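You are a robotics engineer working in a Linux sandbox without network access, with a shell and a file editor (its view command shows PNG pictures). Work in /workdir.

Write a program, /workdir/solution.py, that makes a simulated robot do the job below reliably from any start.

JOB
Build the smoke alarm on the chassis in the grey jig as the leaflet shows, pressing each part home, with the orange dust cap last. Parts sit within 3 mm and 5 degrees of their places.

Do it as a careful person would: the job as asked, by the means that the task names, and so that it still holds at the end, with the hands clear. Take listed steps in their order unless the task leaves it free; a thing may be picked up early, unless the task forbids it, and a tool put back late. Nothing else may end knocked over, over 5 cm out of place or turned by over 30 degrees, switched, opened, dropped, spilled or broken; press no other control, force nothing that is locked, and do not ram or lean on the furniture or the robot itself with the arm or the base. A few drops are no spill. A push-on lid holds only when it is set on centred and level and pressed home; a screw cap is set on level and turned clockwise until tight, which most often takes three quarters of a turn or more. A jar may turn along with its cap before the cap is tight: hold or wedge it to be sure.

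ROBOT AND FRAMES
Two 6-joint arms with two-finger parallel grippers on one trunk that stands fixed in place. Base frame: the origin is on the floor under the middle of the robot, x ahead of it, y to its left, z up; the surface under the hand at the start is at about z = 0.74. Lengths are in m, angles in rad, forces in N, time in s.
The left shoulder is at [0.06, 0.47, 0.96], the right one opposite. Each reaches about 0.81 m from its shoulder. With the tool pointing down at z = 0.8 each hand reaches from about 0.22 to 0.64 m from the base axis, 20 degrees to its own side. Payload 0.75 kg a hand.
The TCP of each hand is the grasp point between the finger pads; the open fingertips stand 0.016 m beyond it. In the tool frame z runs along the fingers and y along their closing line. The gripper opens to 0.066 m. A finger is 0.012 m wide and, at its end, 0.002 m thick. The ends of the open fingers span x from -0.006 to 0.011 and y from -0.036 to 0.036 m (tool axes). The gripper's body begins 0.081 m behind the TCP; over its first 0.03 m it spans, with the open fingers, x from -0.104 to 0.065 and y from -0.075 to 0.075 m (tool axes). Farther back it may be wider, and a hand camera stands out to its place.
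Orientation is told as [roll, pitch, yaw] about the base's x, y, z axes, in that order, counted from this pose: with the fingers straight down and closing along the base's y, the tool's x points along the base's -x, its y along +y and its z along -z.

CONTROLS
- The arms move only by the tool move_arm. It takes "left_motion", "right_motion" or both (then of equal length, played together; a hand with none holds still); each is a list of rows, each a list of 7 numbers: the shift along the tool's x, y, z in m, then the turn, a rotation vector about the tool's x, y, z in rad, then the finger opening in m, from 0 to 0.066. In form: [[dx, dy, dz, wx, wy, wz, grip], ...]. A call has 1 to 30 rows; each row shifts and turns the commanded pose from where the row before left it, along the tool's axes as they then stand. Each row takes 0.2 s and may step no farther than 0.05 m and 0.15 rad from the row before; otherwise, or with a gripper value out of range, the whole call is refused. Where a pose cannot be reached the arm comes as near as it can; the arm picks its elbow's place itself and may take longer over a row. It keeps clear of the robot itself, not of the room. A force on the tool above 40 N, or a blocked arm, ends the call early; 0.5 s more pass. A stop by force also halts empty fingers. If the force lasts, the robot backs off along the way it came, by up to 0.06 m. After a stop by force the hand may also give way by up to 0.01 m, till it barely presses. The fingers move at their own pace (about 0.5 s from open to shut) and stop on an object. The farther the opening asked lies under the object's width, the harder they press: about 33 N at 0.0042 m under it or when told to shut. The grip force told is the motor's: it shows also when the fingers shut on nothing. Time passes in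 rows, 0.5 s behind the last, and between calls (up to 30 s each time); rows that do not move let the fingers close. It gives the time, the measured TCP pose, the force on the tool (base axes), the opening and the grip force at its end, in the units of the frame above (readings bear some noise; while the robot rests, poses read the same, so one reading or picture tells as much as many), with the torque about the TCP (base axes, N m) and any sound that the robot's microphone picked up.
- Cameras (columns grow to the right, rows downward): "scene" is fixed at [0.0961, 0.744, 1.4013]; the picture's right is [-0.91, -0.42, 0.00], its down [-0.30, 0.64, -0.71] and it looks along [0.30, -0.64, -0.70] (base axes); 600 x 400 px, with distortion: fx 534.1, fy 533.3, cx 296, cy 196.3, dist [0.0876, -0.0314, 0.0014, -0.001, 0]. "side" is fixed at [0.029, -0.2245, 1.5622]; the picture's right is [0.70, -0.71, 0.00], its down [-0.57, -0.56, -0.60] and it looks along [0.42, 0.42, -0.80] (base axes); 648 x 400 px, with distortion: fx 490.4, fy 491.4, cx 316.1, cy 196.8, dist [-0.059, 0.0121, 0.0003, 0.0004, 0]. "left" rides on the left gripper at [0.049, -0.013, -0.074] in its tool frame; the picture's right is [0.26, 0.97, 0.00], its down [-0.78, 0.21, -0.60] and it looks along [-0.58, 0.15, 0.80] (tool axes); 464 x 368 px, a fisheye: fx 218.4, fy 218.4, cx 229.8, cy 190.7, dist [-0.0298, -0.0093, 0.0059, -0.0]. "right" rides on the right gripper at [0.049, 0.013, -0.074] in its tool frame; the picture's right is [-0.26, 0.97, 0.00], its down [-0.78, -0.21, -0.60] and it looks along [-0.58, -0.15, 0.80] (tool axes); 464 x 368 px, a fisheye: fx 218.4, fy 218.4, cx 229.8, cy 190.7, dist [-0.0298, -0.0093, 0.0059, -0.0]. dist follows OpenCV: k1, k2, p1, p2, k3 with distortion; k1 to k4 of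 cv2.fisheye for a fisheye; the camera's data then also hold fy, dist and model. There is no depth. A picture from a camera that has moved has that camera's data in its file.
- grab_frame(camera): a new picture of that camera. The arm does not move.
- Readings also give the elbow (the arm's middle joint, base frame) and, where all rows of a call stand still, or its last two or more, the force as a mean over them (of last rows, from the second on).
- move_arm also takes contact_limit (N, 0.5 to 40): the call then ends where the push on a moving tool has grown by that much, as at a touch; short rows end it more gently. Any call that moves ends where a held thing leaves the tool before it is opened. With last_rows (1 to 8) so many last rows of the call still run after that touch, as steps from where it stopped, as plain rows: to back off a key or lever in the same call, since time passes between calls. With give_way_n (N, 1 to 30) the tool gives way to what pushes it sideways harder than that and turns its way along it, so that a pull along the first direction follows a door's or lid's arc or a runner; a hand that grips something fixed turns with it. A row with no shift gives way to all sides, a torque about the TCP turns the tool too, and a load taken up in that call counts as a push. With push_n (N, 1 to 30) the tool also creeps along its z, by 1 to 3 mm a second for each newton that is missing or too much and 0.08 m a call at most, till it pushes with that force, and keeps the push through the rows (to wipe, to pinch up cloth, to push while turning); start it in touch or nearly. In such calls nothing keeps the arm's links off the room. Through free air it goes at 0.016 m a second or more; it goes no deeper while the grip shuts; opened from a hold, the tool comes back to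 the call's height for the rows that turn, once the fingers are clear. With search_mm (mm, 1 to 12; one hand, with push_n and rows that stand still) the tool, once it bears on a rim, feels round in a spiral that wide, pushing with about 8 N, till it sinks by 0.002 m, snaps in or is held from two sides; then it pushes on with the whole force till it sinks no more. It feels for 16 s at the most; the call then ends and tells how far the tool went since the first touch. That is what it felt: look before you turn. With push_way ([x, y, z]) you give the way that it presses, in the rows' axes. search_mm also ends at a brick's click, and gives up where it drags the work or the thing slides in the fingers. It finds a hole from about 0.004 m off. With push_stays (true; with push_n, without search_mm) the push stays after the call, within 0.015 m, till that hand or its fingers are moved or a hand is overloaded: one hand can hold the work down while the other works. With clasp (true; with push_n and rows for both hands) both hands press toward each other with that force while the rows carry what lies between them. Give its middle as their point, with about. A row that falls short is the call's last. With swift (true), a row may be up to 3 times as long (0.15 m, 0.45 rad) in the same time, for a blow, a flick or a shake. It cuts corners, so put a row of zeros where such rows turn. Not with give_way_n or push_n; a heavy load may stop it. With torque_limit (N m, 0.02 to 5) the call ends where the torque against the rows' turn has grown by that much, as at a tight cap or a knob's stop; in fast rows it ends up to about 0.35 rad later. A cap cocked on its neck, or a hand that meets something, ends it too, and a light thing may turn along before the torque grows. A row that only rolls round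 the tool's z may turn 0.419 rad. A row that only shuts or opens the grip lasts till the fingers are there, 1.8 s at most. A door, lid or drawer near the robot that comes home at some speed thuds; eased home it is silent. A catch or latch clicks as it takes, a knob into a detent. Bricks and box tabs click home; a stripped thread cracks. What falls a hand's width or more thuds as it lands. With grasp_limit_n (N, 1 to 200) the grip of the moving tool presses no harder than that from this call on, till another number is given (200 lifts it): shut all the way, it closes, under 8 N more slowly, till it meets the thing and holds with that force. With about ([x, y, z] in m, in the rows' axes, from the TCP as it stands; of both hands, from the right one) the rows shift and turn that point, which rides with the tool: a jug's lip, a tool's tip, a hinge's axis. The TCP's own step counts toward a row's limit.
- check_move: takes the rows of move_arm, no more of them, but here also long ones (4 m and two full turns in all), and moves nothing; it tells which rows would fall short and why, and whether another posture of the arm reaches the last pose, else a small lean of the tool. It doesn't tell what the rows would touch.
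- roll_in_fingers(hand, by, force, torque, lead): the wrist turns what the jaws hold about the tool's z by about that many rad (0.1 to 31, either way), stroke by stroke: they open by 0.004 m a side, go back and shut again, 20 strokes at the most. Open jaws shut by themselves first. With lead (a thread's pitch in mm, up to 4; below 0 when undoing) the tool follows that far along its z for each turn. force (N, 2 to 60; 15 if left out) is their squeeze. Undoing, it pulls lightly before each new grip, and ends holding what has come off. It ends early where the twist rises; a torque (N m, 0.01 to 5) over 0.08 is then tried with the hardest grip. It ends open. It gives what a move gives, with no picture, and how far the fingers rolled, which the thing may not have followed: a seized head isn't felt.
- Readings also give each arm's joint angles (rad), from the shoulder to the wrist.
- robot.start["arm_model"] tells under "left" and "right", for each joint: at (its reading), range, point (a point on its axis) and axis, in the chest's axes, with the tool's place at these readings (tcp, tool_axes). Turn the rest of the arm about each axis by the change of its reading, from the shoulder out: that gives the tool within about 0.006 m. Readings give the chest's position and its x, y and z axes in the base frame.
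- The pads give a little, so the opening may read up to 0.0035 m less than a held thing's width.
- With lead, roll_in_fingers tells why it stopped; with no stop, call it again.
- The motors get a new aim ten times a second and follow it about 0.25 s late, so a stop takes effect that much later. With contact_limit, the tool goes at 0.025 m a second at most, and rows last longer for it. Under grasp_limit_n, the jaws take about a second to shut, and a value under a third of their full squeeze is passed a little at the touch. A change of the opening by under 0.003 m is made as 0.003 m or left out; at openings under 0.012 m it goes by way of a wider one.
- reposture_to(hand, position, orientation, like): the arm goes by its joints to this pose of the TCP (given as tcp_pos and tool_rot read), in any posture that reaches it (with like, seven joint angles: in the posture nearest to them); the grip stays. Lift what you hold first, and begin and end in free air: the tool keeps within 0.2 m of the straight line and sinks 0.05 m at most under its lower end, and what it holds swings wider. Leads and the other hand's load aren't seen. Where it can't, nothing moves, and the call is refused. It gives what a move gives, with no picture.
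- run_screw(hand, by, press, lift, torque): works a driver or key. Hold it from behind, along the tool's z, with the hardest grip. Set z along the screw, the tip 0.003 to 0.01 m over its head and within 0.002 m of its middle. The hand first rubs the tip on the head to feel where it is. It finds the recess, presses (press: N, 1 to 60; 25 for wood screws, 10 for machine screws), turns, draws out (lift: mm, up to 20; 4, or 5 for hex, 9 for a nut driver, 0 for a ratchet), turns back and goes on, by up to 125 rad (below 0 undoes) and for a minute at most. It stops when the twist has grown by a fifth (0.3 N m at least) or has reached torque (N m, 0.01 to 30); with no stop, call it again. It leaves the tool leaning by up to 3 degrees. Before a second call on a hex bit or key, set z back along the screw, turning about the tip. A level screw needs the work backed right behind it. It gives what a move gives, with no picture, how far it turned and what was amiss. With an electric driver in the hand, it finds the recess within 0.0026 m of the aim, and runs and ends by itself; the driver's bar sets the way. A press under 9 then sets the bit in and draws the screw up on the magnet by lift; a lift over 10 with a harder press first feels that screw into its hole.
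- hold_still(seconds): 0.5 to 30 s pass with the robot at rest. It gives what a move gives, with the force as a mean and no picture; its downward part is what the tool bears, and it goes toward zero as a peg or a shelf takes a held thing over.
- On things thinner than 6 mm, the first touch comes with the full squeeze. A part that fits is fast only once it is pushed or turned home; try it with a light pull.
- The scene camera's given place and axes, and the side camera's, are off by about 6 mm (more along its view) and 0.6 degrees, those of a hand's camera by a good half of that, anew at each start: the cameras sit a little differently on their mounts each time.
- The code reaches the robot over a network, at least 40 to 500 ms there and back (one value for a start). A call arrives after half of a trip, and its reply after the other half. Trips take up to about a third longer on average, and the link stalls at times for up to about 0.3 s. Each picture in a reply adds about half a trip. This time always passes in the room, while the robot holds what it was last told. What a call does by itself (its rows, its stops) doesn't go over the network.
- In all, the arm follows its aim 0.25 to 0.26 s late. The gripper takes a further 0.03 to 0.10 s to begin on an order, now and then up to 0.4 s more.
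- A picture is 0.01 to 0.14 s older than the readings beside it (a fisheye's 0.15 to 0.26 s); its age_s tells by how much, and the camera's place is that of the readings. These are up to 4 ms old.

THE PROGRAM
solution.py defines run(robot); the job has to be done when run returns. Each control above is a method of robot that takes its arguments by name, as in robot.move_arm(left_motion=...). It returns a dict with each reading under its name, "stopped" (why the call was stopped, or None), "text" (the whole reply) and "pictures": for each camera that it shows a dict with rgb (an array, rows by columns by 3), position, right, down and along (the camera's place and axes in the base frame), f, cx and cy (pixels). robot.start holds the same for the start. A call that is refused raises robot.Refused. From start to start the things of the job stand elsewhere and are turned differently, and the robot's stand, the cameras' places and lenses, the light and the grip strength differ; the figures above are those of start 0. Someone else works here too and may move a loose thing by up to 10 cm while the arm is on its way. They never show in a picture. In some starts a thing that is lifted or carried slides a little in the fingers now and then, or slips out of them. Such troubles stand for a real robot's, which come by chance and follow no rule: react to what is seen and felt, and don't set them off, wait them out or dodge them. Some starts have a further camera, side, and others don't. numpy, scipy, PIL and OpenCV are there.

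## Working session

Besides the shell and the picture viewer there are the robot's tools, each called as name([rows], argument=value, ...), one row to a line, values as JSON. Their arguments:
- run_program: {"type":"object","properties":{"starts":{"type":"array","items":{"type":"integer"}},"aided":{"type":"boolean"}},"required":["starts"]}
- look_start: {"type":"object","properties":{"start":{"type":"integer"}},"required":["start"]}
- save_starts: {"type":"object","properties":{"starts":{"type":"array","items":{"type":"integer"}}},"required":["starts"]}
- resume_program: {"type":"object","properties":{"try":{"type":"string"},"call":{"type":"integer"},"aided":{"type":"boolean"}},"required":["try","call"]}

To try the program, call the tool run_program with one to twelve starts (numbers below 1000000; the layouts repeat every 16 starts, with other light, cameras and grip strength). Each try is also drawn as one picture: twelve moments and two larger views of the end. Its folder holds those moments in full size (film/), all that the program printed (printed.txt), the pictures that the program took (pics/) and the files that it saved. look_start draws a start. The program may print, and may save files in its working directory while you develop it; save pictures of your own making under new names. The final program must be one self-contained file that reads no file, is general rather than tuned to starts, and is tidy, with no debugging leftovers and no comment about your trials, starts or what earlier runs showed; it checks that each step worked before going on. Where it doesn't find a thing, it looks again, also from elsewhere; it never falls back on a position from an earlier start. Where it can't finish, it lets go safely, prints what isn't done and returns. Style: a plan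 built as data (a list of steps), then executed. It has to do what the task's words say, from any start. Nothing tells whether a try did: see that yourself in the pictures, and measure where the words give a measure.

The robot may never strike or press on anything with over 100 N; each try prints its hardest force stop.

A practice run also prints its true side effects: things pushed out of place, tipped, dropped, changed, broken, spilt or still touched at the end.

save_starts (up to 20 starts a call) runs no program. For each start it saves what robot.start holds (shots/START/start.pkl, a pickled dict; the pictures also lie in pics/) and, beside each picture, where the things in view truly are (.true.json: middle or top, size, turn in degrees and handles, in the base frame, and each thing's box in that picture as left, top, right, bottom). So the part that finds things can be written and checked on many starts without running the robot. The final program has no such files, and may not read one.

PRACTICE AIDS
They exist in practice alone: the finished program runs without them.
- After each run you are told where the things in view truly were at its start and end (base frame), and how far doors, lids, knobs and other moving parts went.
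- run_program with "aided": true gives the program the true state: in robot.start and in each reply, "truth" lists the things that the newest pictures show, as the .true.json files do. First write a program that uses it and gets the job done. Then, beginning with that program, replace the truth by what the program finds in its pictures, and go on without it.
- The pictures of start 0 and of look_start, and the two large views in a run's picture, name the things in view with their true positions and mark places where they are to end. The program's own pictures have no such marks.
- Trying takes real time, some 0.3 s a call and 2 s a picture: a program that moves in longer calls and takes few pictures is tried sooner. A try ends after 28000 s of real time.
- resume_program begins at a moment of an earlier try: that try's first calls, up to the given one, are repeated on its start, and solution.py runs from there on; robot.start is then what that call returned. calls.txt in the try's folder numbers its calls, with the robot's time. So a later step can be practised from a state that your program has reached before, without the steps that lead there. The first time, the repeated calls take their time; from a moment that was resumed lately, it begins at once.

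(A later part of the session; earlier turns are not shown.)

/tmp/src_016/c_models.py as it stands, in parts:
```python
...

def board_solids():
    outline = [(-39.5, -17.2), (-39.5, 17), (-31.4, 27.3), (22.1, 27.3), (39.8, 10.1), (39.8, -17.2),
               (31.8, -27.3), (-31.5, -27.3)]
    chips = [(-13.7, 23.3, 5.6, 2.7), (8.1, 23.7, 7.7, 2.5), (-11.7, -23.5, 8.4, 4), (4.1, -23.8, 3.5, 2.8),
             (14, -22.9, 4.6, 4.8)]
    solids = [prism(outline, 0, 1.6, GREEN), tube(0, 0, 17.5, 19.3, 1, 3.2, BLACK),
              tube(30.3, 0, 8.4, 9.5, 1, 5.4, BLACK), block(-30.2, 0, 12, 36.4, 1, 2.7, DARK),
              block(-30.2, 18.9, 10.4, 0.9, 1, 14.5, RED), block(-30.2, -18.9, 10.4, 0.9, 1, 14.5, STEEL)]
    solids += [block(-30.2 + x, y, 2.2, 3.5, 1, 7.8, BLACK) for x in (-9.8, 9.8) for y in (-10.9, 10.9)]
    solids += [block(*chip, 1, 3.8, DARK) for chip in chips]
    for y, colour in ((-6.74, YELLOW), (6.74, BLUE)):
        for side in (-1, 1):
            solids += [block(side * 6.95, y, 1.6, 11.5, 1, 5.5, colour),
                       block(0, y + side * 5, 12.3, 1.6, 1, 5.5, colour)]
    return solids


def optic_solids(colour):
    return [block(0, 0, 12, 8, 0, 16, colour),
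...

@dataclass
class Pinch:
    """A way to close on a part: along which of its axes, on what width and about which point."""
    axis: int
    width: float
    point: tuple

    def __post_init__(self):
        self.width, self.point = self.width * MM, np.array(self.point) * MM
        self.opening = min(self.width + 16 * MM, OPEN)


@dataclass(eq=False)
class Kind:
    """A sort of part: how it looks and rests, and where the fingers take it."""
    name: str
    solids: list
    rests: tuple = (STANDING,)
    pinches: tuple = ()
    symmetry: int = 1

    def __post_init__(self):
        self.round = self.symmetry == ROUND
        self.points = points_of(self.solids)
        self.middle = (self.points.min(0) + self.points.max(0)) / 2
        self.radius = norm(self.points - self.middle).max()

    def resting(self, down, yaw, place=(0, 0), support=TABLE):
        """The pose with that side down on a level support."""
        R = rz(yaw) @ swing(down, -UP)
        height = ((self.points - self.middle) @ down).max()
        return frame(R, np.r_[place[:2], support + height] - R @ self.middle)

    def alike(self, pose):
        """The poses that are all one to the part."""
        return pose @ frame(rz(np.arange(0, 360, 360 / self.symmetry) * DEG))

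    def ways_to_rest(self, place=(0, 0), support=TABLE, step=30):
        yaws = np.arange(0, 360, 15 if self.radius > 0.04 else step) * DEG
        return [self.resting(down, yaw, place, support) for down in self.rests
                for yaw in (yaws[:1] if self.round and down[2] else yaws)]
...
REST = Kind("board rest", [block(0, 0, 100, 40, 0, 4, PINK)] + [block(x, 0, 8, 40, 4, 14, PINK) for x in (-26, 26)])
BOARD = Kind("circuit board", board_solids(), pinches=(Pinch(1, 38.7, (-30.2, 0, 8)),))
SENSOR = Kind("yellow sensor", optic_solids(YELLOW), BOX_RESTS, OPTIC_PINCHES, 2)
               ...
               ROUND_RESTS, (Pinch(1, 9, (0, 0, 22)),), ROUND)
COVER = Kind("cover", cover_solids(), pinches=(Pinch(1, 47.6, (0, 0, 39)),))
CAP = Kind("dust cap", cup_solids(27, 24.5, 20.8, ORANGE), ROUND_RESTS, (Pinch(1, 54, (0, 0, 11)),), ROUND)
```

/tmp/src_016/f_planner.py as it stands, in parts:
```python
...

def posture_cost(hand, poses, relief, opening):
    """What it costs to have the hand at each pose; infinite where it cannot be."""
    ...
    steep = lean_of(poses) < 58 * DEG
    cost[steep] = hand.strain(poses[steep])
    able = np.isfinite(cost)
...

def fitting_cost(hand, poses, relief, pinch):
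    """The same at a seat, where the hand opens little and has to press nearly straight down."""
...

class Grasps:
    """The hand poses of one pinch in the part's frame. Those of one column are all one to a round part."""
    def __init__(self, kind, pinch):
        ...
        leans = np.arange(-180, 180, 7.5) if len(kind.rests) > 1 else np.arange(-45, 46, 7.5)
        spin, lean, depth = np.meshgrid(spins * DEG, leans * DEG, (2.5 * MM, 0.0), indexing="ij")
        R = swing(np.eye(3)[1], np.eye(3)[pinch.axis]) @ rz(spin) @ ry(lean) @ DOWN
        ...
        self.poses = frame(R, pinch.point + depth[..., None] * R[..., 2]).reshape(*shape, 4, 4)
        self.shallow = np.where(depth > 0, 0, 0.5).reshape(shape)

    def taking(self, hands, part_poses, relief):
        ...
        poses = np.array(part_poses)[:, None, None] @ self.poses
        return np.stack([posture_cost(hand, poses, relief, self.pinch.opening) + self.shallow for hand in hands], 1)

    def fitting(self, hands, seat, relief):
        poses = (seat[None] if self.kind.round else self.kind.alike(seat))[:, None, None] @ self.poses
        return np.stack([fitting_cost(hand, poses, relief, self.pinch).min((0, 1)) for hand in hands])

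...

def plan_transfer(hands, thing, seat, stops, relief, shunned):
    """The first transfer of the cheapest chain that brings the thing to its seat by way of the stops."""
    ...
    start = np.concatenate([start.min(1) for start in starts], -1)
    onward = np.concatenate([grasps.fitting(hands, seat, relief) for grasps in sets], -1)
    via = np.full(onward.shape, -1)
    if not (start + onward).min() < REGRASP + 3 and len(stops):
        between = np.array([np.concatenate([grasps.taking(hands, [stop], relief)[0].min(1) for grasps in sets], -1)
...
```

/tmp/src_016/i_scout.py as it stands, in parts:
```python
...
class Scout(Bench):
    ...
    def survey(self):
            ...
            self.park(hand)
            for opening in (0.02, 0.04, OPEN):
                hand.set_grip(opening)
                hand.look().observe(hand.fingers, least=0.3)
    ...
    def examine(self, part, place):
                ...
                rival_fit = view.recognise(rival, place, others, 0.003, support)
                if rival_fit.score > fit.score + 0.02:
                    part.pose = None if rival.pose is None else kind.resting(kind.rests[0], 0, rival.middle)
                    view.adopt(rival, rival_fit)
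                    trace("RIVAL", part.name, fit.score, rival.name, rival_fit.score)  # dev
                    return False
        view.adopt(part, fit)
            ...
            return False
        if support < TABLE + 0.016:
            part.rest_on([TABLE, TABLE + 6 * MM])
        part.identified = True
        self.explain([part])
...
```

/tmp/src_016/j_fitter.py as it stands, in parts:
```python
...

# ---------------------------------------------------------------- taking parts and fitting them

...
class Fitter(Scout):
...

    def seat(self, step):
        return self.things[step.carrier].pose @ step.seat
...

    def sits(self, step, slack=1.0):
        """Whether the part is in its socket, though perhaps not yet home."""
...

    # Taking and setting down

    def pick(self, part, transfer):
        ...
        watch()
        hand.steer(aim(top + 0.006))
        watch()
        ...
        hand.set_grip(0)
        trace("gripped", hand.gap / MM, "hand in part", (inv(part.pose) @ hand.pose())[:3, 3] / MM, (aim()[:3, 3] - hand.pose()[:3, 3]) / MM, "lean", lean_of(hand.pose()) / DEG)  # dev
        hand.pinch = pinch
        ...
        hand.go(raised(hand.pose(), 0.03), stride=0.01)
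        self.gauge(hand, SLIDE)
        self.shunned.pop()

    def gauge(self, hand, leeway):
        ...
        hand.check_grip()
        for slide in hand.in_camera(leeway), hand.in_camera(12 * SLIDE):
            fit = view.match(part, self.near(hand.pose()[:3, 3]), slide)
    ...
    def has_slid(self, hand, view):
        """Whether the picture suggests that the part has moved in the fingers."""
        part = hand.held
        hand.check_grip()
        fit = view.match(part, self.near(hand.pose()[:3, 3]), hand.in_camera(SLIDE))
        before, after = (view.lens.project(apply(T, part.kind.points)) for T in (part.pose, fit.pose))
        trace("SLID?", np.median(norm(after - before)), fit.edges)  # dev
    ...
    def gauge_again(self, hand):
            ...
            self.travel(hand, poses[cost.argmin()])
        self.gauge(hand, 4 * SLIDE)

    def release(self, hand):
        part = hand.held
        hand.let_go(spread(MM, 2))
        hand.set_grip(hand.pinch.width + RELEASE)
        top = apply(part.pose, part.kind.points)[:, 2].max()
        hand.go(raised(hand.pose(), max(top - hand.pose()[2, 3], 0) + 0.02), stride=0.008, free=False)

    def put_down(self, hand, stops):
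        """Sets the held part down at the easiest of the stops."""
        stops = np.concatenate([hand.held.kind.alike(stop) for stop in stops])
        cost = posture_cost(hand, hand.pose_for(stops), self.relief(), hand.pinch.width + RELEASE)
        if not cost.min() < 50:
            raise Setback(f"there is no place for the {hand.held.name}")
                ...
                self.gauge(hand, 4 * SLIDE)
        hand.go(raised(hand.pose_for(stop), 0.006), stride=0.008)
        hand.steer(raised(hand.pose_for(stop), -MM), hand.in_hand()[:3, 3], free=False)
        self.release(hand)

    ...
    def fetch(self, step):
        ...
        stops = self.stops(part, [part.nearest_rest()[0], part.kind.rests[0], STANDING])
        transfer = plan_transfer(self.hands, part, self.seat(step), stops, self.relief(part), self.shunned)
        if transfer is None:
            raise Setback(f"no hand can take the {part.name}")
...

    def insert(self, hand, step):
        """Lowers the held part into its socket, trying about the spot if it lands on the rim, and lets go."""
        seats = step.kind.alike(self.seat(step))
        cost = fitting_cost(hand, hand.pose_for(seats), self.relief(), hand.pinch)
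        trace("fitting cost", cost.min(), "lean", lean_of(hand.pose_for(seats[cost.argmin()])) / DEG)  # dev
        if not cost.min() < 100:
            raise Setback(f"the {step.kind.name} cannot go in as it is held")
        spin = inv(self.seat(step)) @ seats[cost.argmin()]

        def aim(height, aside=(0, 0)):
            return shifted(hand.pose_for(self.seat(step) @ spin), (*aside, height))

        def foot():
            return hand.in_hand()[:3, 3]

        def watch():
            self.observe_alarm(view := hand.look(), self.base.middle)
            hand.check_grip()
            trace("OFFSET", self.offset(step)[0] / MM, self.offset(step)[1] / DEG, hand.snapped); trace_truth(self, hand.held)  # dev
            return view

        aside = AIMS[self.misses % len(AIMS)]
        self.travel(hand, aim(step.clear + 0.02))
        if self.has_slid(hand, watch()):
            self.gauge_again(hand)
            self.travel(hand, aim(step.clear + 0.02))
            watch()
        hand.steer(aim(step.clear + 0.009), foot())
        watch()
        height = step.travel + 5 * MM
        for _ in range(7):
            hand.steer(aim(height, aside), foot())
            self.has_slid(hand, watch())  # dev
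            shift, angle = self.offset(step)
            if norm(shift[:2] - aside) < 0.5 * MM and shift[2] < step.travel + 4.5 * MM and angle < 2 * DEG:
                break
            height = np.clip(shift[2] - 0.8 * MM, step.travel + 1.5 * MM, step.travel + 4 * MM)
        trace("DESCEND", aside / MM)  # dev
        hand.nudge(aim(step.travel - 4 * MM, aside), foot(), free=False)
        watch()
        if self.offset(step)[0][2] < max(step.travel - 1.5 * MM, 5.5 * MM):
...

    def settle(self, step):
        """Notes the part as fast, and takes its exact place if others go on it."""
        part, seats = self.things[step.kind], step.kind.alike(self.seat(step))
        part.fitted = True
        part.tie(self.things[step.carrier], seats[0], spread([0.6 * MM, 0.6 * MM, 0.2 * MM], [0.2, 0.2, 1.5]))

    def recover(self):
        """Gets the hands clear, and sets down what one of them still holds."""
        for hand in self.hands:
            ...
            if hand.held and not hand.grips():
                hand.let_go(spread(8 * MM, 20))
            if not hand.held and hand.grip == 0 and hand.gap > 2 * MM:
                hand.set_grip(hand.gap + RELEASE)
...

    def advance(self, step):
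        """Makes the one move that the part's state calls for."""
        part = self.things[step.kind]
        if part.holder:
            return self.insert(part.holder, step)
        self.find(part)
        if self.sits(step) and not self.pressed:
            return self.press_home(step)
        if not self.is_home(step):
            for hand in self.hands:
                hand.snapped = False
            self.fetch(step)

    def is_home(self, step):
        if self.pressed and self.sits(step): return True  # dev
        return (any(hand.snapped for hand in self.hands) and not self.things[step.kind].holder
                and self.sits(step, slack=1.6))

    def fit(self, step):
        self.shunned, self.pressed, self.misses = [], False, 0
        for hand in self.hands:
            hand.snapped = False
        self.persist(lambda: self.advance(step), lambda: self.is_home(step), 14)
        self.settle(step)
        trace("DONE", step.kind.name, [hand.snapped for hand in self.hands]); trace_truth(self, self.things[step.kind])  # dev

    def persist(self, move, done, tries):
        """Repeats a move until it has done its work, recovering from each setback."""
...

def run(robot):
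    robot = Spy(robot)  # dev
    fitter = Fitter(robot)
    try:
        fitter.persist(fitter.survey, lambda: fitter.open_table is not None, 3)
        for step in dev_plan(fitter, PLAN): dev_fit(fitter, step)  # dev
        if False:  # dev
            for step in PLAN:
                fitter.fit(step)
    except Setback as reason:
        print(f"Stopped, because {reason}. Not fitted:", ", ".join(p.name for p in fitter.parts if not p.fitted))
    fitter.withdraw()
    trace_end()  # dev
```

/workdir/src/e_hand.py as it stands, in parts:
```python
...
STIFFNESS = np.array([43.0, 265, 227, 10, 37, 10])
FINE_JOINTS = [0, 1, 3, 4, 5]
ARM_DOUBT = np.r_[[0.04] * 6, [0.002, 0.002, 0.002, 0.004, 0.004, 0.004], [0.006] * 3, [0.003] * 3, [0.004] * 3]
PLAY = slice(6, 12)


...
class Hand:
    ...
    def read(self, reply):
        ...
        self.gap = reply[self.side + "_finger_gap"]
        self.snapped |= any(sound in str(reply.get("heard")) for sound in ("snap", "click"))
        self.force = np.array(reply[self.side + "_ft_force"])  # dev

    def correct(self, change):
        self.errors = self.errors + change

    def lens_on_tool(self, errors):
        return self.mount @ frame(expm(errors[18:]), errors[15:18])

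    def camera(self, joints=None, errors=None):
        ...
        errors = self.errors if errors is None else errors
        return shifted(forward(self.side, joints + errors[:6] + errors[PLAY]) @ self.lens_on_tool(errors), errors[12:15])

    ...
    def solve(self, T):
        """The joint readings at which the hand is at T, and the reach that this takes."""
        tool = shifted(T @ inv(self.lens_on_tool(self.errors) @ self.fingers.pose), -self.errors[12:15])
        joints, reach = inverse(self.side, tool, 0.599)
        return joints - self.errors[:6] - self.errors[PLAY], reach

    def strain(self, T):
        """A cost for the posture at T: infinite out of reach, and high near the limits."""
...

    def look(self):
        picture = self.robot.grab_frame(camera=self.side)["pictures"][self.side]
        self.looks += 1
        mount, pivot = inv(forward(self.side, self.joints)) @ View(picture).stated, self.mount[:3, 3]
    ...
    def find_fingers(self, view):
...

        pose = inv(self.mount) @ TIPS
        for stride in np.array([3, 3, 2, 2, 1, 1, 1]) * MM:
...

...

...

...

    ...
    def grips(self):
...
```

```bash
cd /workdir && python - <<'E'
import re
def sub(p,a,b,n=1):
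    s=open(p).read(); assert s.count(a)>=1,(p,a); open(p,'w').write(s.replace(a,b) if n==0 else s.replace(a,b,n))
def cut(p,a,b,new):
    s=open(p).read(); i=s.index(a); j=s.index(b,i) if b else len(s); open(p,'w').write(s[:i]+new+s[j:])
p='src/c_models.py'
cut(p,'def board_solids','def optic_solids','''def board_solids():
    outline = [(-39.9, -17.4), (-39.9, 17.2), (-31.7, 27.6), (22.3, 27.6), (40.2, 10.2), (40.2, -17.4),
               (32.1, -27.6), (-31.8, -27.6)]
    chips = [(-13.8, 23.5, 5.7, 2.7), (8.2, 24, 7.8, 2.5), (-11.8, -23.7, 8.5, 4), (4.1, -24.1, 3.5, 2.8),
             (14.1, -23.1, 4.6, 4.8)]
    solids = [prism(outline, 0, 1.6, GREEN), tube(0, 0, 17.7, 19.5, 1, 3.4, BLACK),
              tube(30.6, 0, 8.5, 9.6, 1, 5.4, BLACK), block(-30.5, 0, 12.1, 36.8, 1, 2.7, DARK),
              block(-30.5, 19.1, 10.5, 0.9, 1, 14.7, RED), block(-30.5, -19.1, 10.5, 0.9, 1, 14.7, STEEL)]
    solids += [block(-30.5 + x, y, 2.2, 3.5, 1, 7.9, BLACK) for x in (-9.9, 9.9) for y in (-11, 11)]
    solids += [block(*chip, 1, 3.8, DARK) for chip in chips]
    for y, colour in ((-6.8, YELLOW), (6.8, BLUE)):
        for side in (-1, 1):
            solids += [block(side * 7, y, 1.6, 11.6, 1, 5.5, colour), block(0, y + side * 5, 12.4, 1.6, 1, 5.5, colour)]
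    return solids


''')
cut(p,'@dataclass\nclass Pinch','@dataclass(eq=False)','''@dataclass
class Pinch:
    """A way to close on a part: along which of its axes, on what width and about which point."""
    axis: int
    width: float
    point: tuple
    thin_walled: bool = False

    def __post_init__(self):
        self.width, self.point = self.width * MM, np.array(self.point) * MM
        self.opening = min(self.width + 16 * MM, OPEN)
        self.squeeze, self.give = (14, 9 * MM) if self.thin_walled else (200, 4.5 * MM)


''')
sub(p,"Pinch(1, 38.7, (-30.2, 0, 8))","Pinch(1, 39.1, (-30.5, 0, 8))")
sub(p,"Pinch(1, 47.6, (0, 0, 39))","Pinch(1, 47.6, (0, 0, 39), True)")
sub(p,"Pinch(1, 54, (0, 0, 11))","Pinch(1, 54, (0, 0, 11), True)")
sub(p,'''        self.radius = norm(self.points - self.middle).max()
''','''        self.radius = norm(self.points - self.middle).max()
        self.slender = np.ptp(self.points[:, 2]) > 3 * np.ptp(self.points[:, 0])
''')

p='src/e_hand.py'
sub(p,"FINE_JOINTS = [0, 1, 3, 4, 5]\n","")
sub(p,'''        self.snapped |= any(sound in str(reply.get("heard")) for sound in ("snap", "click"))
        self.force = np.array(reply[self.side + "_ft_force"])  # dev
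''','''        self.force = np.array(reply[self.side + "_ft_force"])
        self.listen(reply)

    def listen(self, reply):
        self.snapped |= any(sound in str(reply.get("heard")) for sound in ("snap", "click"))
''')
sub(p,'''        picture = self.robot.grab_frame(camera=self.side)["pictures"][self.side]
''','''        self.listen(reply := self.robot.grab_frame(camera=self.side))
        picture = reply["pictures"][self.side]
''')
sub(p,'''        pose = inv(self.mount) @ TIPS
        for stride in np.array([3, 3, 2, 2, 1, 1, 1]) * MM:''','''        pose = stated = inv(self.mount) @ TIPS
        for stride in np.array([5, 4, 3, 3, 2, 2, 1, 1]) * MM:''')
sub(p,'''        self.fingers.put(pose, spread(2 * MM, 0.4), self)

''','''        self.fingers.put(pose, spread(2 * MM, 0.4), self)
        self.errors[LENS_SHIFT] = stated[:3, 3] - pose[:3, 3]

''')
sub(p,"PLAY = slice(6, 12)\n","ZEROS, PLAY, BASE_SHIFT, LENS_SHIFT, LENS_TURN = slice(6), slice(6, 12), slice(12, 15), slice(15, 18), slice(18, 21)\n")
sub(p,"[0.006] * 3, [0.003] * 3, [0.004] * 3]","[0.006] * 3, [0.002] * 3, [0.004] * 3]")
sub(p,"expm(errors[18:]), errors[15:18]","expm(errors[LENS_TURN]), errors[LENS_SHIFT]")
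sub(p,'''        return shifted(forward(self.side, joints + errors[:6] + errors[PLAY]) @ self.lens_on_tool(errors), errors[12:15])''',
'''        tool = forward(self.side, joints + errors[ZEROS] + errors[PLAY])
        return shifted(tool @ self.lens_on_tool(errors), errors[BASE_SHIFT])''')
sub(p,"-self.errors[12:15]","-self.errors[BASE_SHIFT]"); sub(p,"self.errors[:6]","self.errors[ZEROS]")
cut(p,'    def strain','    def look','''    def strain(self, T, spare=0.0):
        """A cost for the posture at T: infinite without that much reach to spare, and high near the limits."""
        q, reach = self.solve(T)
        q = np.moveaxis(q, -1, 0)
        ahead = T[..., 0, 3] - (WRIST_TO_TCP + TIPS[2, 3]) * T[..., 0, 2] - spare
        allowed = ((reach < 0.596 - spare) & (reach > 0.24 + spare) & (q[1] < 1.18 - 3 * spare) & (ahead > 0.215)
                   & (np.abs(q[3]) < 2.1 - 10 * spare) & (np.abs(q[4] - 1.15) < 1 - 6 * spare)
                   & (np.abs(q[5]) < 3 - 10 * spare))
        cost = (np.maximum(reach - 0.565, 0) / 0.018) ** 2 + (np.maximum(0.33 - reach, 0) / 0.06) ** 2
        cost += (np.maximum(0.5 - q[4], 0) / 0.25) ** 2 + 0.05 * q[5] ** 2 + 0.2 * q[3] ** 2
        return np.where(allowed, cost, np.inf)

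''')
sub(p,'''        if free and ran:
            share''','''        ran = ran and not (free and norm(self.force) > 27)
        if free and ran:
            share''')
sub(p,'''"a pose was out of reach")''','''"a hand did not get where it was sent")''')
sub(p,'''            reply = self.robot.move_arm(**{self.side + "_motion": rows[first:first + 30]}, **options)
''','''            try:
                reply = self.robot.move_arm(**{self.side + "_motion": rows[first:first + 30]}, **options)
            except self.robot.Refused as refusal:
                raise Setback(f"a move was refused: {refusal}") from refusal
''')
cut(p,'    def solve_nearby','    def set_grip','''    def lag(self):
        return forward(self.side, self.command)[:3, 3] - forward(self.side, self.joints)[:3, 3]

    def lower(self, aim, tolerance, gate=0.0, point=(0, 0, 0), radius=0.0, watch=None):
        """Creeps down to the pose that aim gives, or until the hand is held up.

        The point has to be in line within the tolerance as it passes the gate, a height over the aim, and less
        so above and below it. The joints stick and jump, so the steps are small and the wrist alone steers.
        """
        start = self.lag()
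        for count in range(70):
            if watch and count % 2:
                watch()
            pivot, lag = apply(self.pose(), point), self.lag() - start
            error = step_to(aim(), self.pose(), pivot)
            height, off = -error[2], norm(error[[0, 1, 5]] * (1, 1, radius))
            allowed = tolerance * (1 + count / 40) + 0.15 * abs(height - gate)
            trace("    creep", count, (-error[:3] / MM).round(1), error[5] / DEG, "lag", (lag / MM).round(1), self.force)  # dev
            if (height < 0.5 * MM and off < allowed) or lag[2] < -8 * MM or norm(lag[:2]) > 12 * MM:
                break
            sink = min(np.clip(0.25 * abs(height - gate), MM, 3 * MM), height + 0.3 * MM) * (off < allowed)
            command = inverse(self.side, raised(forward(self.side, self.command), -sink))[0]
            if off > 0.6 * (allowed if height < gate else tolerance):
                wrist = jacobian(self.pose, self.joints, pivot)[[0, 1, 5], 3:]
                command[3:] += 0.5 * np.linalg.solve(wrist.T @ wrist + 1e-3 * np.eye(3), wrist.T @ error[[0, 1, 5]])
            if not self.play([command] * 2):
                raise Setback(self.stopped or "a pose was out of reach")

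    def press(self, force, point=(0, 0, 0)):
        """Pushes down at a point of the hand's frame by commanding the soft joints past it, and eases off."""
        strain = -force * jacobian(self.pose, self.joints, apply(self.pose(), point))[2] / STIFFNESS
        end = self.joints + lead(self.joints, np.tanh(strain / 0.01)) + strain
        self.play(list(np.linspace(self.command, end, 9)[1:]) + [end] * 2)
        trace("press", force, self.force)  # dev
        self.relax()

    def relax(self):
        self.play(list(np.linspace(self.command, self.joints + lead(self.joints, 0), 4)[1:]))

''')
sub(p,"self.pinch.width - 4.5 * MM","self.pinch.width - self.pinch.give")
sub(p,'''    def in_camera(self, covariance):
        axes = np.kron(np.eye(2), self.fingers.pose[:3, :3])
        return axes @ covariance @ axes.T
''','''    def in_camera(self, covariance, drop=0.0):
        """A covariance in the hand's axes, and a further deviation up or down, in the camera's axes."""
        axes, up = np.kron(np.eye(2), self.fingers.pose[:3, :3]), np.r_[self.camera()[2, :3], 0, 0, 0]
        return axes @ covariance @ axes.T + np.outer(up, up) * drop ** 2
''')

p='src/f_planner.py'
sub(p,"def posture_cost(hand, poses, relief, opening):","def posture_cost(hand, poses, relief, opening, spare=0.0):")
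sub(p,"hand.strain(poses[steep])","hand.strain(poses[steep], spare)")
cut(p,'def fitting_cost','class Grasps','''def fitting_cost(hand, poses, relief, pinch, lean, spare=0.0):
    """The same at a seat, where the hand opens little and should not lean by more than that."""
    cost = posture_cost(hand, poses, relief, pinch.width + RELEASE, spare)
    return 2 * cost + 0.5 * np.maximum(lean_of(poses) - lean, 0) / DEG


RELEASE = 8 * MM
SPARE = 10 * MM


''')
sub(p,"spin, lean, depth = np.meshgrid(spins * DEG, leans * DEG, (2.5 * MM, 0.0), indexing=\"ij\")","depths = np.array([2.5, 0, -2][:2 + kind.slender]) * MM\n        spin, lean, depth = np.meshgrid(spins * DEG, leans * DEG, depths, indexing=\"ij\")")
sub(p,"self.shallow = np.where(depth > 0, 0, 0.5).reshape(shape)","self.shallow = 0.08 * (depths[0] - depth).reshape(shape) ** 2 / MM ** 2")
sub(p,'''        return np.stack([posture_cost(hand, poses, relief, self.pinch.opening) + self.shallow for hand in hands], 1)''',
'''        costs = [posture_cost(hand, poses, relief, self.pinch.opening, SPARE / 2) for hand in hands]
        return np.stack(costs, 1) + self.shallow''')
sub(p,"def fitting(self, hands, seat, relief):","def fitting(self, hands, seat, relief, lean):")
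sub(p,"fitting_cost(hand, poses, relief, self.pinch).min((0, 1))","fitting_cost(hand, poses, relief, self.pinch, lean, SPARE).min((0, 1))")
sub(p,"def plan_transfer(hands, thing, seat, stops, relief, shunned):","def plan_transfer(hands, thing, seat, lean, stops, relief, shunned):")
sub(p,"grasps.fitting(hands, seat, relief) for","grasps.fitting(hands, seat, relief, lean) for")
sub(p,"    via = np.full(onward.shape, -1)\n","    via, regrasp = np.full(onward.shape, -1), 30 if thing.kind.slender else 7\n")
sub(p,"REGRASP","regrasp",0)

p='src/i_scout.py'
sub(p,'''            for opening in (0.02, 0.04, OPEN):
''','''            hand.find_fingers(hand.look())
            for opening in (0.04, 0.02, OPEN):
''')
sub(p,'''                if rival_fit.score > fit.score + 0.02:
                    part.pose = None if rival.pose is None else kind.resting(kind.rests[0], 0, rival.middle)
                    view.adopt(rival, rival_fit)
''','''                if rival_fit.score > fit.score + 0.02:
                    if rival_fit.score > 0.58:
                        part.pose = None if rival.pose is None else kind.resting(kind.rests[0], 0, rival.middle)
                        view.adopt(rival, rival_fit)
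''')
sub(p,'''        if support < TABLE + 0.016:
            part.rest_on([TABLE, TABLE + 6 * MM])
''','''        holder = self.things[HOLDER]
        beside = holder.pose is None or Relief(bare_table(), [holder]).height(part.middle, 12) > TABLE
        if support < TABLE + 0.016:
            part.rest_on([TABLE, TABLE + 6 * MM][:1 + beside])
''')

p='src/j_fitter.py'
cut(p,'@dataclass\nclass Step','# ---------------------------------------------------------------- taking','''@dataclass
class Step:
    """One part to fit, with its lengths in mm and its forces in N.

    The seat is in the carrier's frame. The part meets its socket `travel` above the seat and is above
    all that it goes over from `clear` on. It is pushed in while it is held, with one force after another.
    If that does not bring it home, it is pressed at `top`, by fingertips `straddle` apart.
    """
    kind: Kind
    carrier: Kind
    seat: tuple
    travel: float
    clear: float
    pushes: tuple
    top: tuple = ()
    straddle: float = 0
    snaps: bool = True
    lying: bool = False

    def __post_init__(self):
        self.seat = frame(rx(-np.pi / 2 * self.lying), np.array(self.seat) * MM)
        self.travel, self.clear, self.straddle = self.travel * MM, self.clear * MM, self.straddle * MM
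        self.top = np.array(self.top) * MM
        self.lean = (23 if self.pushes is FIRM else 45) * DEG


LIGHT, FIRM = (8,), (12, 22)
PLAN = [
    Step(BOARD, CHASSIS, (0, 0, 20.5), travel=6, clear=9, pushes=(), top=(0, 0, 5.5)),
    Step(SENSOR, BOARD, (0, -6.8, 1.6), travel=4, clear=4, pushes=FIRM, top=(0, 0, 16)),
    Step(EMITTER, BOARD, (0, 6.8, 1.6), travel=4, clear=14, pushes=FIRM, top=(0, 0, 16)),
    Step(CELL, BOARD, (-30.5, 0, 10.7), travel=9, clear=12, pushes=FIRM, top=(0, -8, 0), lying=True),
    Step(HORN, BOARD, (30.6, 0, 1.6), travel=4, clear=4, pushes=FIRM, top=(0, 0, 14)),
    Step(CHAMBER, BOARD, (0, 0, 1.6), travel=3, clear=17, pushes=FIRM, top=(0, 0, 25.7)),
    Step(SCREEN, CHAMBER, (0, 0, 2.2), travel=23, clear=24, pushes=LIGHT, top=(0, 0, 19), straddle=34.5, snaps=False),
    Step(PIPE, CHASSIS, (19.55, -33.85, 16.8), travel=12.4, clear=13, pushes=LIGHT, snaps=False),
    Step(PLUNGER, CHASSIS, (-19.55, -33.85, 16.8), travel=12.4, clear=13, pushes=LIGHT, snaps=False),
    Step(COVER, CHASSIS, (0, 0, 17.4), travel=6.5, clear=33, pushes=LIGHT, top=(0, 0, 49)),
    Step(CAP, COVER, (0, 0, 30), travel=19, clear=19, pushes=LIGHT, top=(0, 0, 20.8)),
]

''')
cut(p,'AIMS = ','    def seat','''AIMS = np.array([(0, 0), (0, 0), (1.2, 0), (-1.2, 0), (0, 1), (0, -1), (2.2, 0), (-2.2, 0)]) * MM


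class Fitter(Scout):
    def __init__(self, robot):
        super().__init__(robot, [step.kind for step in PLAN])
        self.shunned, self.presses, self.misses = [], 0, 0

''')
cut(p,'    def sits','    # Taking and','''    def sits(self, step, high, aside=2.8 * MM):
        """Whether the part is in its socket, at most that high over its seat."""
        shift, angle = self.offset(step)
        level = angle * min(step.kind.radius, 0.04) < high or step.kind.slender and angle < 20 * DEG
        return norm(shift[:2]) < aside and -6 * MM < shift[2] < high and level

    def heard_snap(self):
        return any(hand.snapped for hand in self.hands)

''')
cut(p,"        hand.steer(aim(top + 0.006))","        trace(\"gripped\"",'''        hand.go(aim(top + 0.008), stride=0.006, still=2)
        watch()
        self.shunned.append(aim())
        hand.lower(lambda: aim(0.005), 1.5 * MM, radius=0.015)
        hand.look().observe(part, self.near(part.middle))
        hand.lower(aim, 0.8 * MM, radius=0.015)
        hand.set_grip(0, grasp_limit_n=pinch.squeeze)
''')
sub(p,"        self.gauge(hand, SLIDE)\n","        self.gauge(hand, hand.in_camera(SLIDE, MM))\n")
sub(p,"for slide in hand.in_camera(leeway), hand.in_camera(12 * SLIDE):","for slide in leeway, hand.in_camera(12 * SLIDE, 4 * MM):")
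sub(p,"hand.in_camera(SLIDE))\n        before","hand.in_camera(SLIDE, 2 * MM))\n        before")
sub(p,"self.gauge(hand, 4 * SLIDE)","self.gauge(hand, hand.in_camera(2 * SLIDE, 3 * MM))",0)
cut(p,'    def release','    def put_down','''    def release(self, hand):
        """Opens as widely as there is room for, and lifts the fingers clear of the part."""
        part, relief, opening = hand.held, self.relief(), hand.pinch.opening
        while opening > hand.pinch.width + RELEASE and relief.clearance(hand.pose(), finger_cloud(opening), 3) < 0:
            opening -= 2 * MM
        hand.relax()
        hand.let_go(spread(MM, 2))
        hand.set_grip(opening)
        top = apply(part.pose, part.kind.points)[:, 2].max()
        hand.go(raised(hand.pose(), max(top - hand.pose()[2, 3], 0) + 0.02), stride=0.008, free=False)

''')
cut(p,"        hand.go(raised(hand.pose_for(stop), 0.006)","        self.release(hand)",'''        hand.go(raised(hand.pose_for(stop), 0.007), stride=0.006, still=2)
        hand.lower(lambda: raised(hand.pose_for(stop), -3 * MM), 3 * MM, point=hand.in_hand()[:3, 3])
''')
cut(p,"        transfer = plan_transfer(","        if transfer is None","        transfer = plan_transfer(self.hands, part, self.seat(step), step.lean, stops, self.relief(part), self.shunned)\n")
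cut(p,'    def insert','    def settle','''    def insert(self, hand, step):
        """Lowers the held part into its socket and lets go; if it stays on the rim, lifts it for another try."""
        seats = step.kind.alike(self.seat(step))
        cost = fitting_cost(hand, hand.pose_for(seats), self.relief(), hand.pinch, step.lean)
        trace("fitting cost", cost.min(), "lean", lean_of(hand.pose_for(seats[cost.argmin()])) / DEG)  # dev
        if not cost.min() < 100:
            raise Setback(f"the {step.kind.name} cannot go in as it is held")
        spin = inv(self.seat(step)) @ seats[cost.argmin()]
        sight = hand.pose_for(seats[cost.argmin()]) @ inv(hand.fingers.pose)
        aside = rz(np.arctan2(sight[1, 2], sight[0, 2])) @ np.r_[AIMS[self.misses % len(AIMS)], 0]

        def aim(height):
            return shifted(hand.pose_for(self.seat(step) @ spin), aside + height * UP)

        def watch():
            self.observe_alarm(view := hand.look(), self.base.middle)
            hand.check_grip()
            trace("OFFSET", self.offset(step)[0] / MM, self.offset(step)[1] / DEG, hand.snapped); trace_truth(self, hand.held)  # dev
            return view

        self.travel(hand, aim(step.clear + 0.024))
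        if self.has_slid(hand, watch()):
            self.gauge_again(hand)
            self.travel(hand, aim(step.clear + 0.024))
            watch()
        hand.go(aim(step.clear + 0.01), stride=0.006, still=2)
        if self.has_slid(hand, watch()):
            self.gauge(hand, hand.in_camera(SLIDE, 3 * MM))
        trace("DESCEND", aside / MM)  # dev
        foot = apply(hand.in_hand(), step.kind.middle) + hand.pose()[2, :3] * -0.5 * step.kind.radius * (not step.kind.radius > 0.04)
        hand.lower(lambda: aim(-4 * MM), 0.5 * MM, step.travel + 5 * MM, foot, 0 if step.kind.round else step.kind.radius, watch)
        watch()
        if self.offset(step)[0][2] < step.travel + 2 * MM:
            for force in step.pushes:
                if not hand.snapped:
                    hand.press(force, foot)
            if self.has_slid(hand, watch()) and not hand.snapped:
                self.gauge(hand, hand.in_camera(0.1 * SLIDE, 3 * MM))
            trace("DEPTH", self.offset(step)[0] / MM, hand.snapped)  # dev
            if hand.snapped or self.offset(step)[0][2] < min(3 + 0.3 * self.misses, 5) * MM:
                self.presses = 0
                return self.release(hand)
        self.misses += 1
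        hand.relax()
        hand.go(raised(hand.pose(), step.clear + 0.015 - self.offset(step)[0][2]), stride=0.006, free=False)
        if self.misses % 2:
            self.gauge_again(hand)

    def press_home(self, step):
        """Presses on the part with the fingertips, harder and harder until it snaps or they slip."""
        part = self.things[step.kind]
        spin, lean = np.meshgrid(np.arange(0, 360, 15) * DEG, np.arange(-30, 31, 5) * DEG)
        poses = frame(rz(spin) @ ry(lean) @ DOWN, apply(part.pose, step.top) + 2 * MM * UP).reshape(-1, 4, 4)
        relief = self.relief(part)
        cost = np.array([posture_cost(hand, poses, relief, step.straddle) + 3 * (lean.ravel() / 0.3) ** 2
                         + 0.2 * norm(hand.solve(poses)[0] - hand.joints) for hand in self.hands])
        index, best = np.unravel_index(cost.argmin(), cost.shape)
        hand, R = self.hands[index], poses[best, :3, :3]
        corner = np.array([-4 * MM * np.clip(R[2, 0] / 0.1, -1, 1), 0, 0])

        def aim(height):
            top = step.kind.alike(part.pose) @ np.r_[step.top, 1]
            return frame(R, top[top[:, 2].argmax(), :3] + height * UP - R @ corner)

        hand.grip = step.straddle
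        self.presses += 1
        self.travel(hand, aim(0.022))
        self.observe_alarm(hand.look(), self.base.middle)
        hand.go(aim(0.008), stride=0.006, still=2)
        self.observe_alarm(hand.look(), self.base.middle)
        hand.lower(lambda: aim(-5 * MM), 0.8 * MM, 6 * MM, corner)
        touch = hand.pose()[:3, 3]
        trace("tip at", (touch - aim(0)[:3, 3]) / MM, "lean", lean_of(hand.pose()) / DEG)  # dev
        for force in (13, 20, 26, 32) if step.snaps else (10,):
            if not hand.snapped and norm((hand.pose()[:3, 3] - touch)[:2]) < 0.2 * step.kind.radius + MM:
                hand.press(force, corner)
                trace("tip at", (hand.pose()[:3, 3] - aim(0)[:3, 3]) / MM, hand.snapped)  # dev
        hand.relax()
        hand.go(raised(hand.pose(), 0.03), stride=0.01, free=False)

''')
cut(p,'    def settle','    def recover','''    def settle(self, step):
        """Notes the part as fitted; from now on it goes with its carrier."""
        part = self.things[step.kind]
        part.fitted = True
        part.tie(self.things[step.carrier], self.seat(step), spread([0.6 * MM, 0.6 * MM, 0.2 * MM], [0.2, 0.2, 1.5]))
        trace("DONE", step.kind.name, self.heard_snap()); trace_truth(self, part)  # dev

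''')
sub(p,'''                hand.let_go(spread(8 * MM, 20))
''','''                part = hand.held
                hand.let_go(spread(8 * MM, 20))
                part.pose = part.kind.resting(part.kind.rests[0], 0, part.middle, self.support(part.kind, part.middle))
''')
cut(p,'    def advance','    def persist','''    def advance(self, step):
        """Makes the one move that the part's state calls for, and notes if that has brought it home."""
        part = self.things[step.kind]
        if part.holder:
            self.insert(part.holder, step)
        else:
            self.find(part)
            if not step.snaps and self.sits(step, 2.8 * MM):
                return self.settle(step)
            if not self.sits(step, 7 * MM) or not (self.heard_snap() or step.top.size and self.presses < 2):
                for hand in self.hands:
                    hand.snapped = False
                return self.fetch(step)
            if not self.heard_snap():
                self.press_home(step)
        if self.heard_snap() and not part.holder and self.sits(step, 7 * MM, 4 * MM):
            self.settle(step)

    def fit(self, step):
        self.shunned, self.presses, self.misses = [], 0, 0
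        for hand in self.hands:
            hand.snapped = False
        self.persist(lambda: self.advance(step), lambda: self.things[step.kind].fitted, 20)

''')
cut(p,'def run(robot)',None,'''def run(robot):
    robot = Spy(robot)  # dev
    fitter = Fitter(robot)
    try:
        fitter.persist(fitter.survey, lambda: fitter.open_table is not None, 3)
        fitter.fit = dev_fit(fitter); PLAN[:] = dev_plan(fitter, PLAN)  # dev
        for step in PLAN:
            fitter.fit(step)
    except Setback as reason:
        print(f"Stopped, because {reason}. Not fitted:", ", ".join(p.name for p in fitter.parts if not p.fitted))
    fitter.withdraw()
    trace_end()  # dev
''')
cut('x0.py','def dev_fit',None,'''def dev_fit(job):
    fit=job.fit
    def f(step):
        try: fit(step)
        except Setback as e:
            if not SUB: raise
            print('FAILED',step.kind.name,e); job.withdraw()
        trace_end()
    return f
''')
E
grep -n "foot" src/j_fitter.py; sed -n 1,30p t20.py; grep -ln plan_transfer t*.py
```

```text
226:        foot = apply(hand.in_hand(), step.kind.middle) + hand.pose()[2, :3] * -0.5 * step.kind.radius * (not step.kind.radius > 0.04)
227:        hand.lower(lambda: aim(-4 * MM), 0.5 * MM, step.travel + 5 * MM, foot, 0 if step.kind.round else step.kind.radius, watch)
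232:                    hand.press(force, foot)
"take_stock + plans offline"
from sv import *
import time,tr
for path in [p for p in ALL if p>=sys.argv[2]][int(sys.argv[1])::2]:
    job,views,ex,D=load(path); t0=time.time(); job.base.put(D['base'],spread(.0003,.1)); TT=tr.things(int(path.split('start')[1])%16); TT.update(D['truth'])
    job.take_stock(Chart(views)); off=D['base'][:3,3]-TT['alarm chassis']['centre']; off[2]=0; o=[]
    for k,th in job.things.items():
        if k is CHASSIS: continue
        t=TT[NAMES[k]]
        o.append(k.name.split()[-1][:4]+(' NONE' if th.pose is None else ' %.0f'%(norm(th.middle-off-t['centre'])/MM)+('/%.0f'%((np.arctan2(th.pose[1,0],th.pose[0,0])/DEG-t['yaw']+180)%360-180) if k in(HOLDER,REST) else '')))
    print(path[4:],*o,'%.0fs'%(time.time()-t0),flush=True)
```

```bash
cd /workdir; ls; wc -l src/*; cat build.py
```

```text
build.py
cal.py
cam.py
dev.py
ex1.py
ex2.py
ex3.py
ex4.py
explore_base.py
fT.pkl
ffit.py
ffit2.py
fits
fp.json
fz.py
geo.py
kin.py
lay.py
models0.py
models1.py
mont.py
o1.txt
o2.txt
obs.pkl
obs.py
par_board.json
par_chassis.json
par_cover.json
pics
pv.py
ren.py
rp.py
runs
sheet.py
shots
show.py
solution.py
src
start0
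sv.py
t1.py
t10.py
t11.py
t12.py
t13.py
t14.py
t15.py
t16.py
t17.py
t18.py
t19.py
t2.py
t20.py
t21.py
t22.py
t23.py
t24.py
t25.py
t26.py
t27.py
t28.py
t29.py
t3.py
t30.py
t31.py
t32.py
t33.py
t4.py
t5.py
t6.py
t7.py
t8.py
t9.py
tg.sh
tq.sh
tr.py
trace.txt
v
x0.py
x1.py
x2.py
x3.py
x4.py
x5.py
x6.py
   152 src/a_geometry.py
   397 src/b_vision.py
   176 src/c_models.py
   216 src/d_world.py
   256 src/e_hand.py
   147 src/f_planner.py
   122 src/g_survey.py
    93 src/h_bench.py
   156 src/i_scout.py
   362 src/j_fitter.py
  2077 total
"python build.py [final | experiment.py]"
import glob,sys,re
final=sys.argv[1:]==['final']
out=[]
for f in sorted(glob.glob('/workdir/src/?_*.py')):
    L=[l for l in open(f) if not(l.startswith('from ') and l.rstrip().endswith('# dev')) and not(final and l.rstrip().endswith('# dev'))]
    out.append(''.join(L).strip('\n'))
if not final:
    out.append(open('/workdir/dev.py').read())
    for f in sys.argv[1:]: out.append(open(f).read())
open('/workdir/solution.py','w').write('\n\n\n'.join(out).rstrip('\n')+'\n')
```

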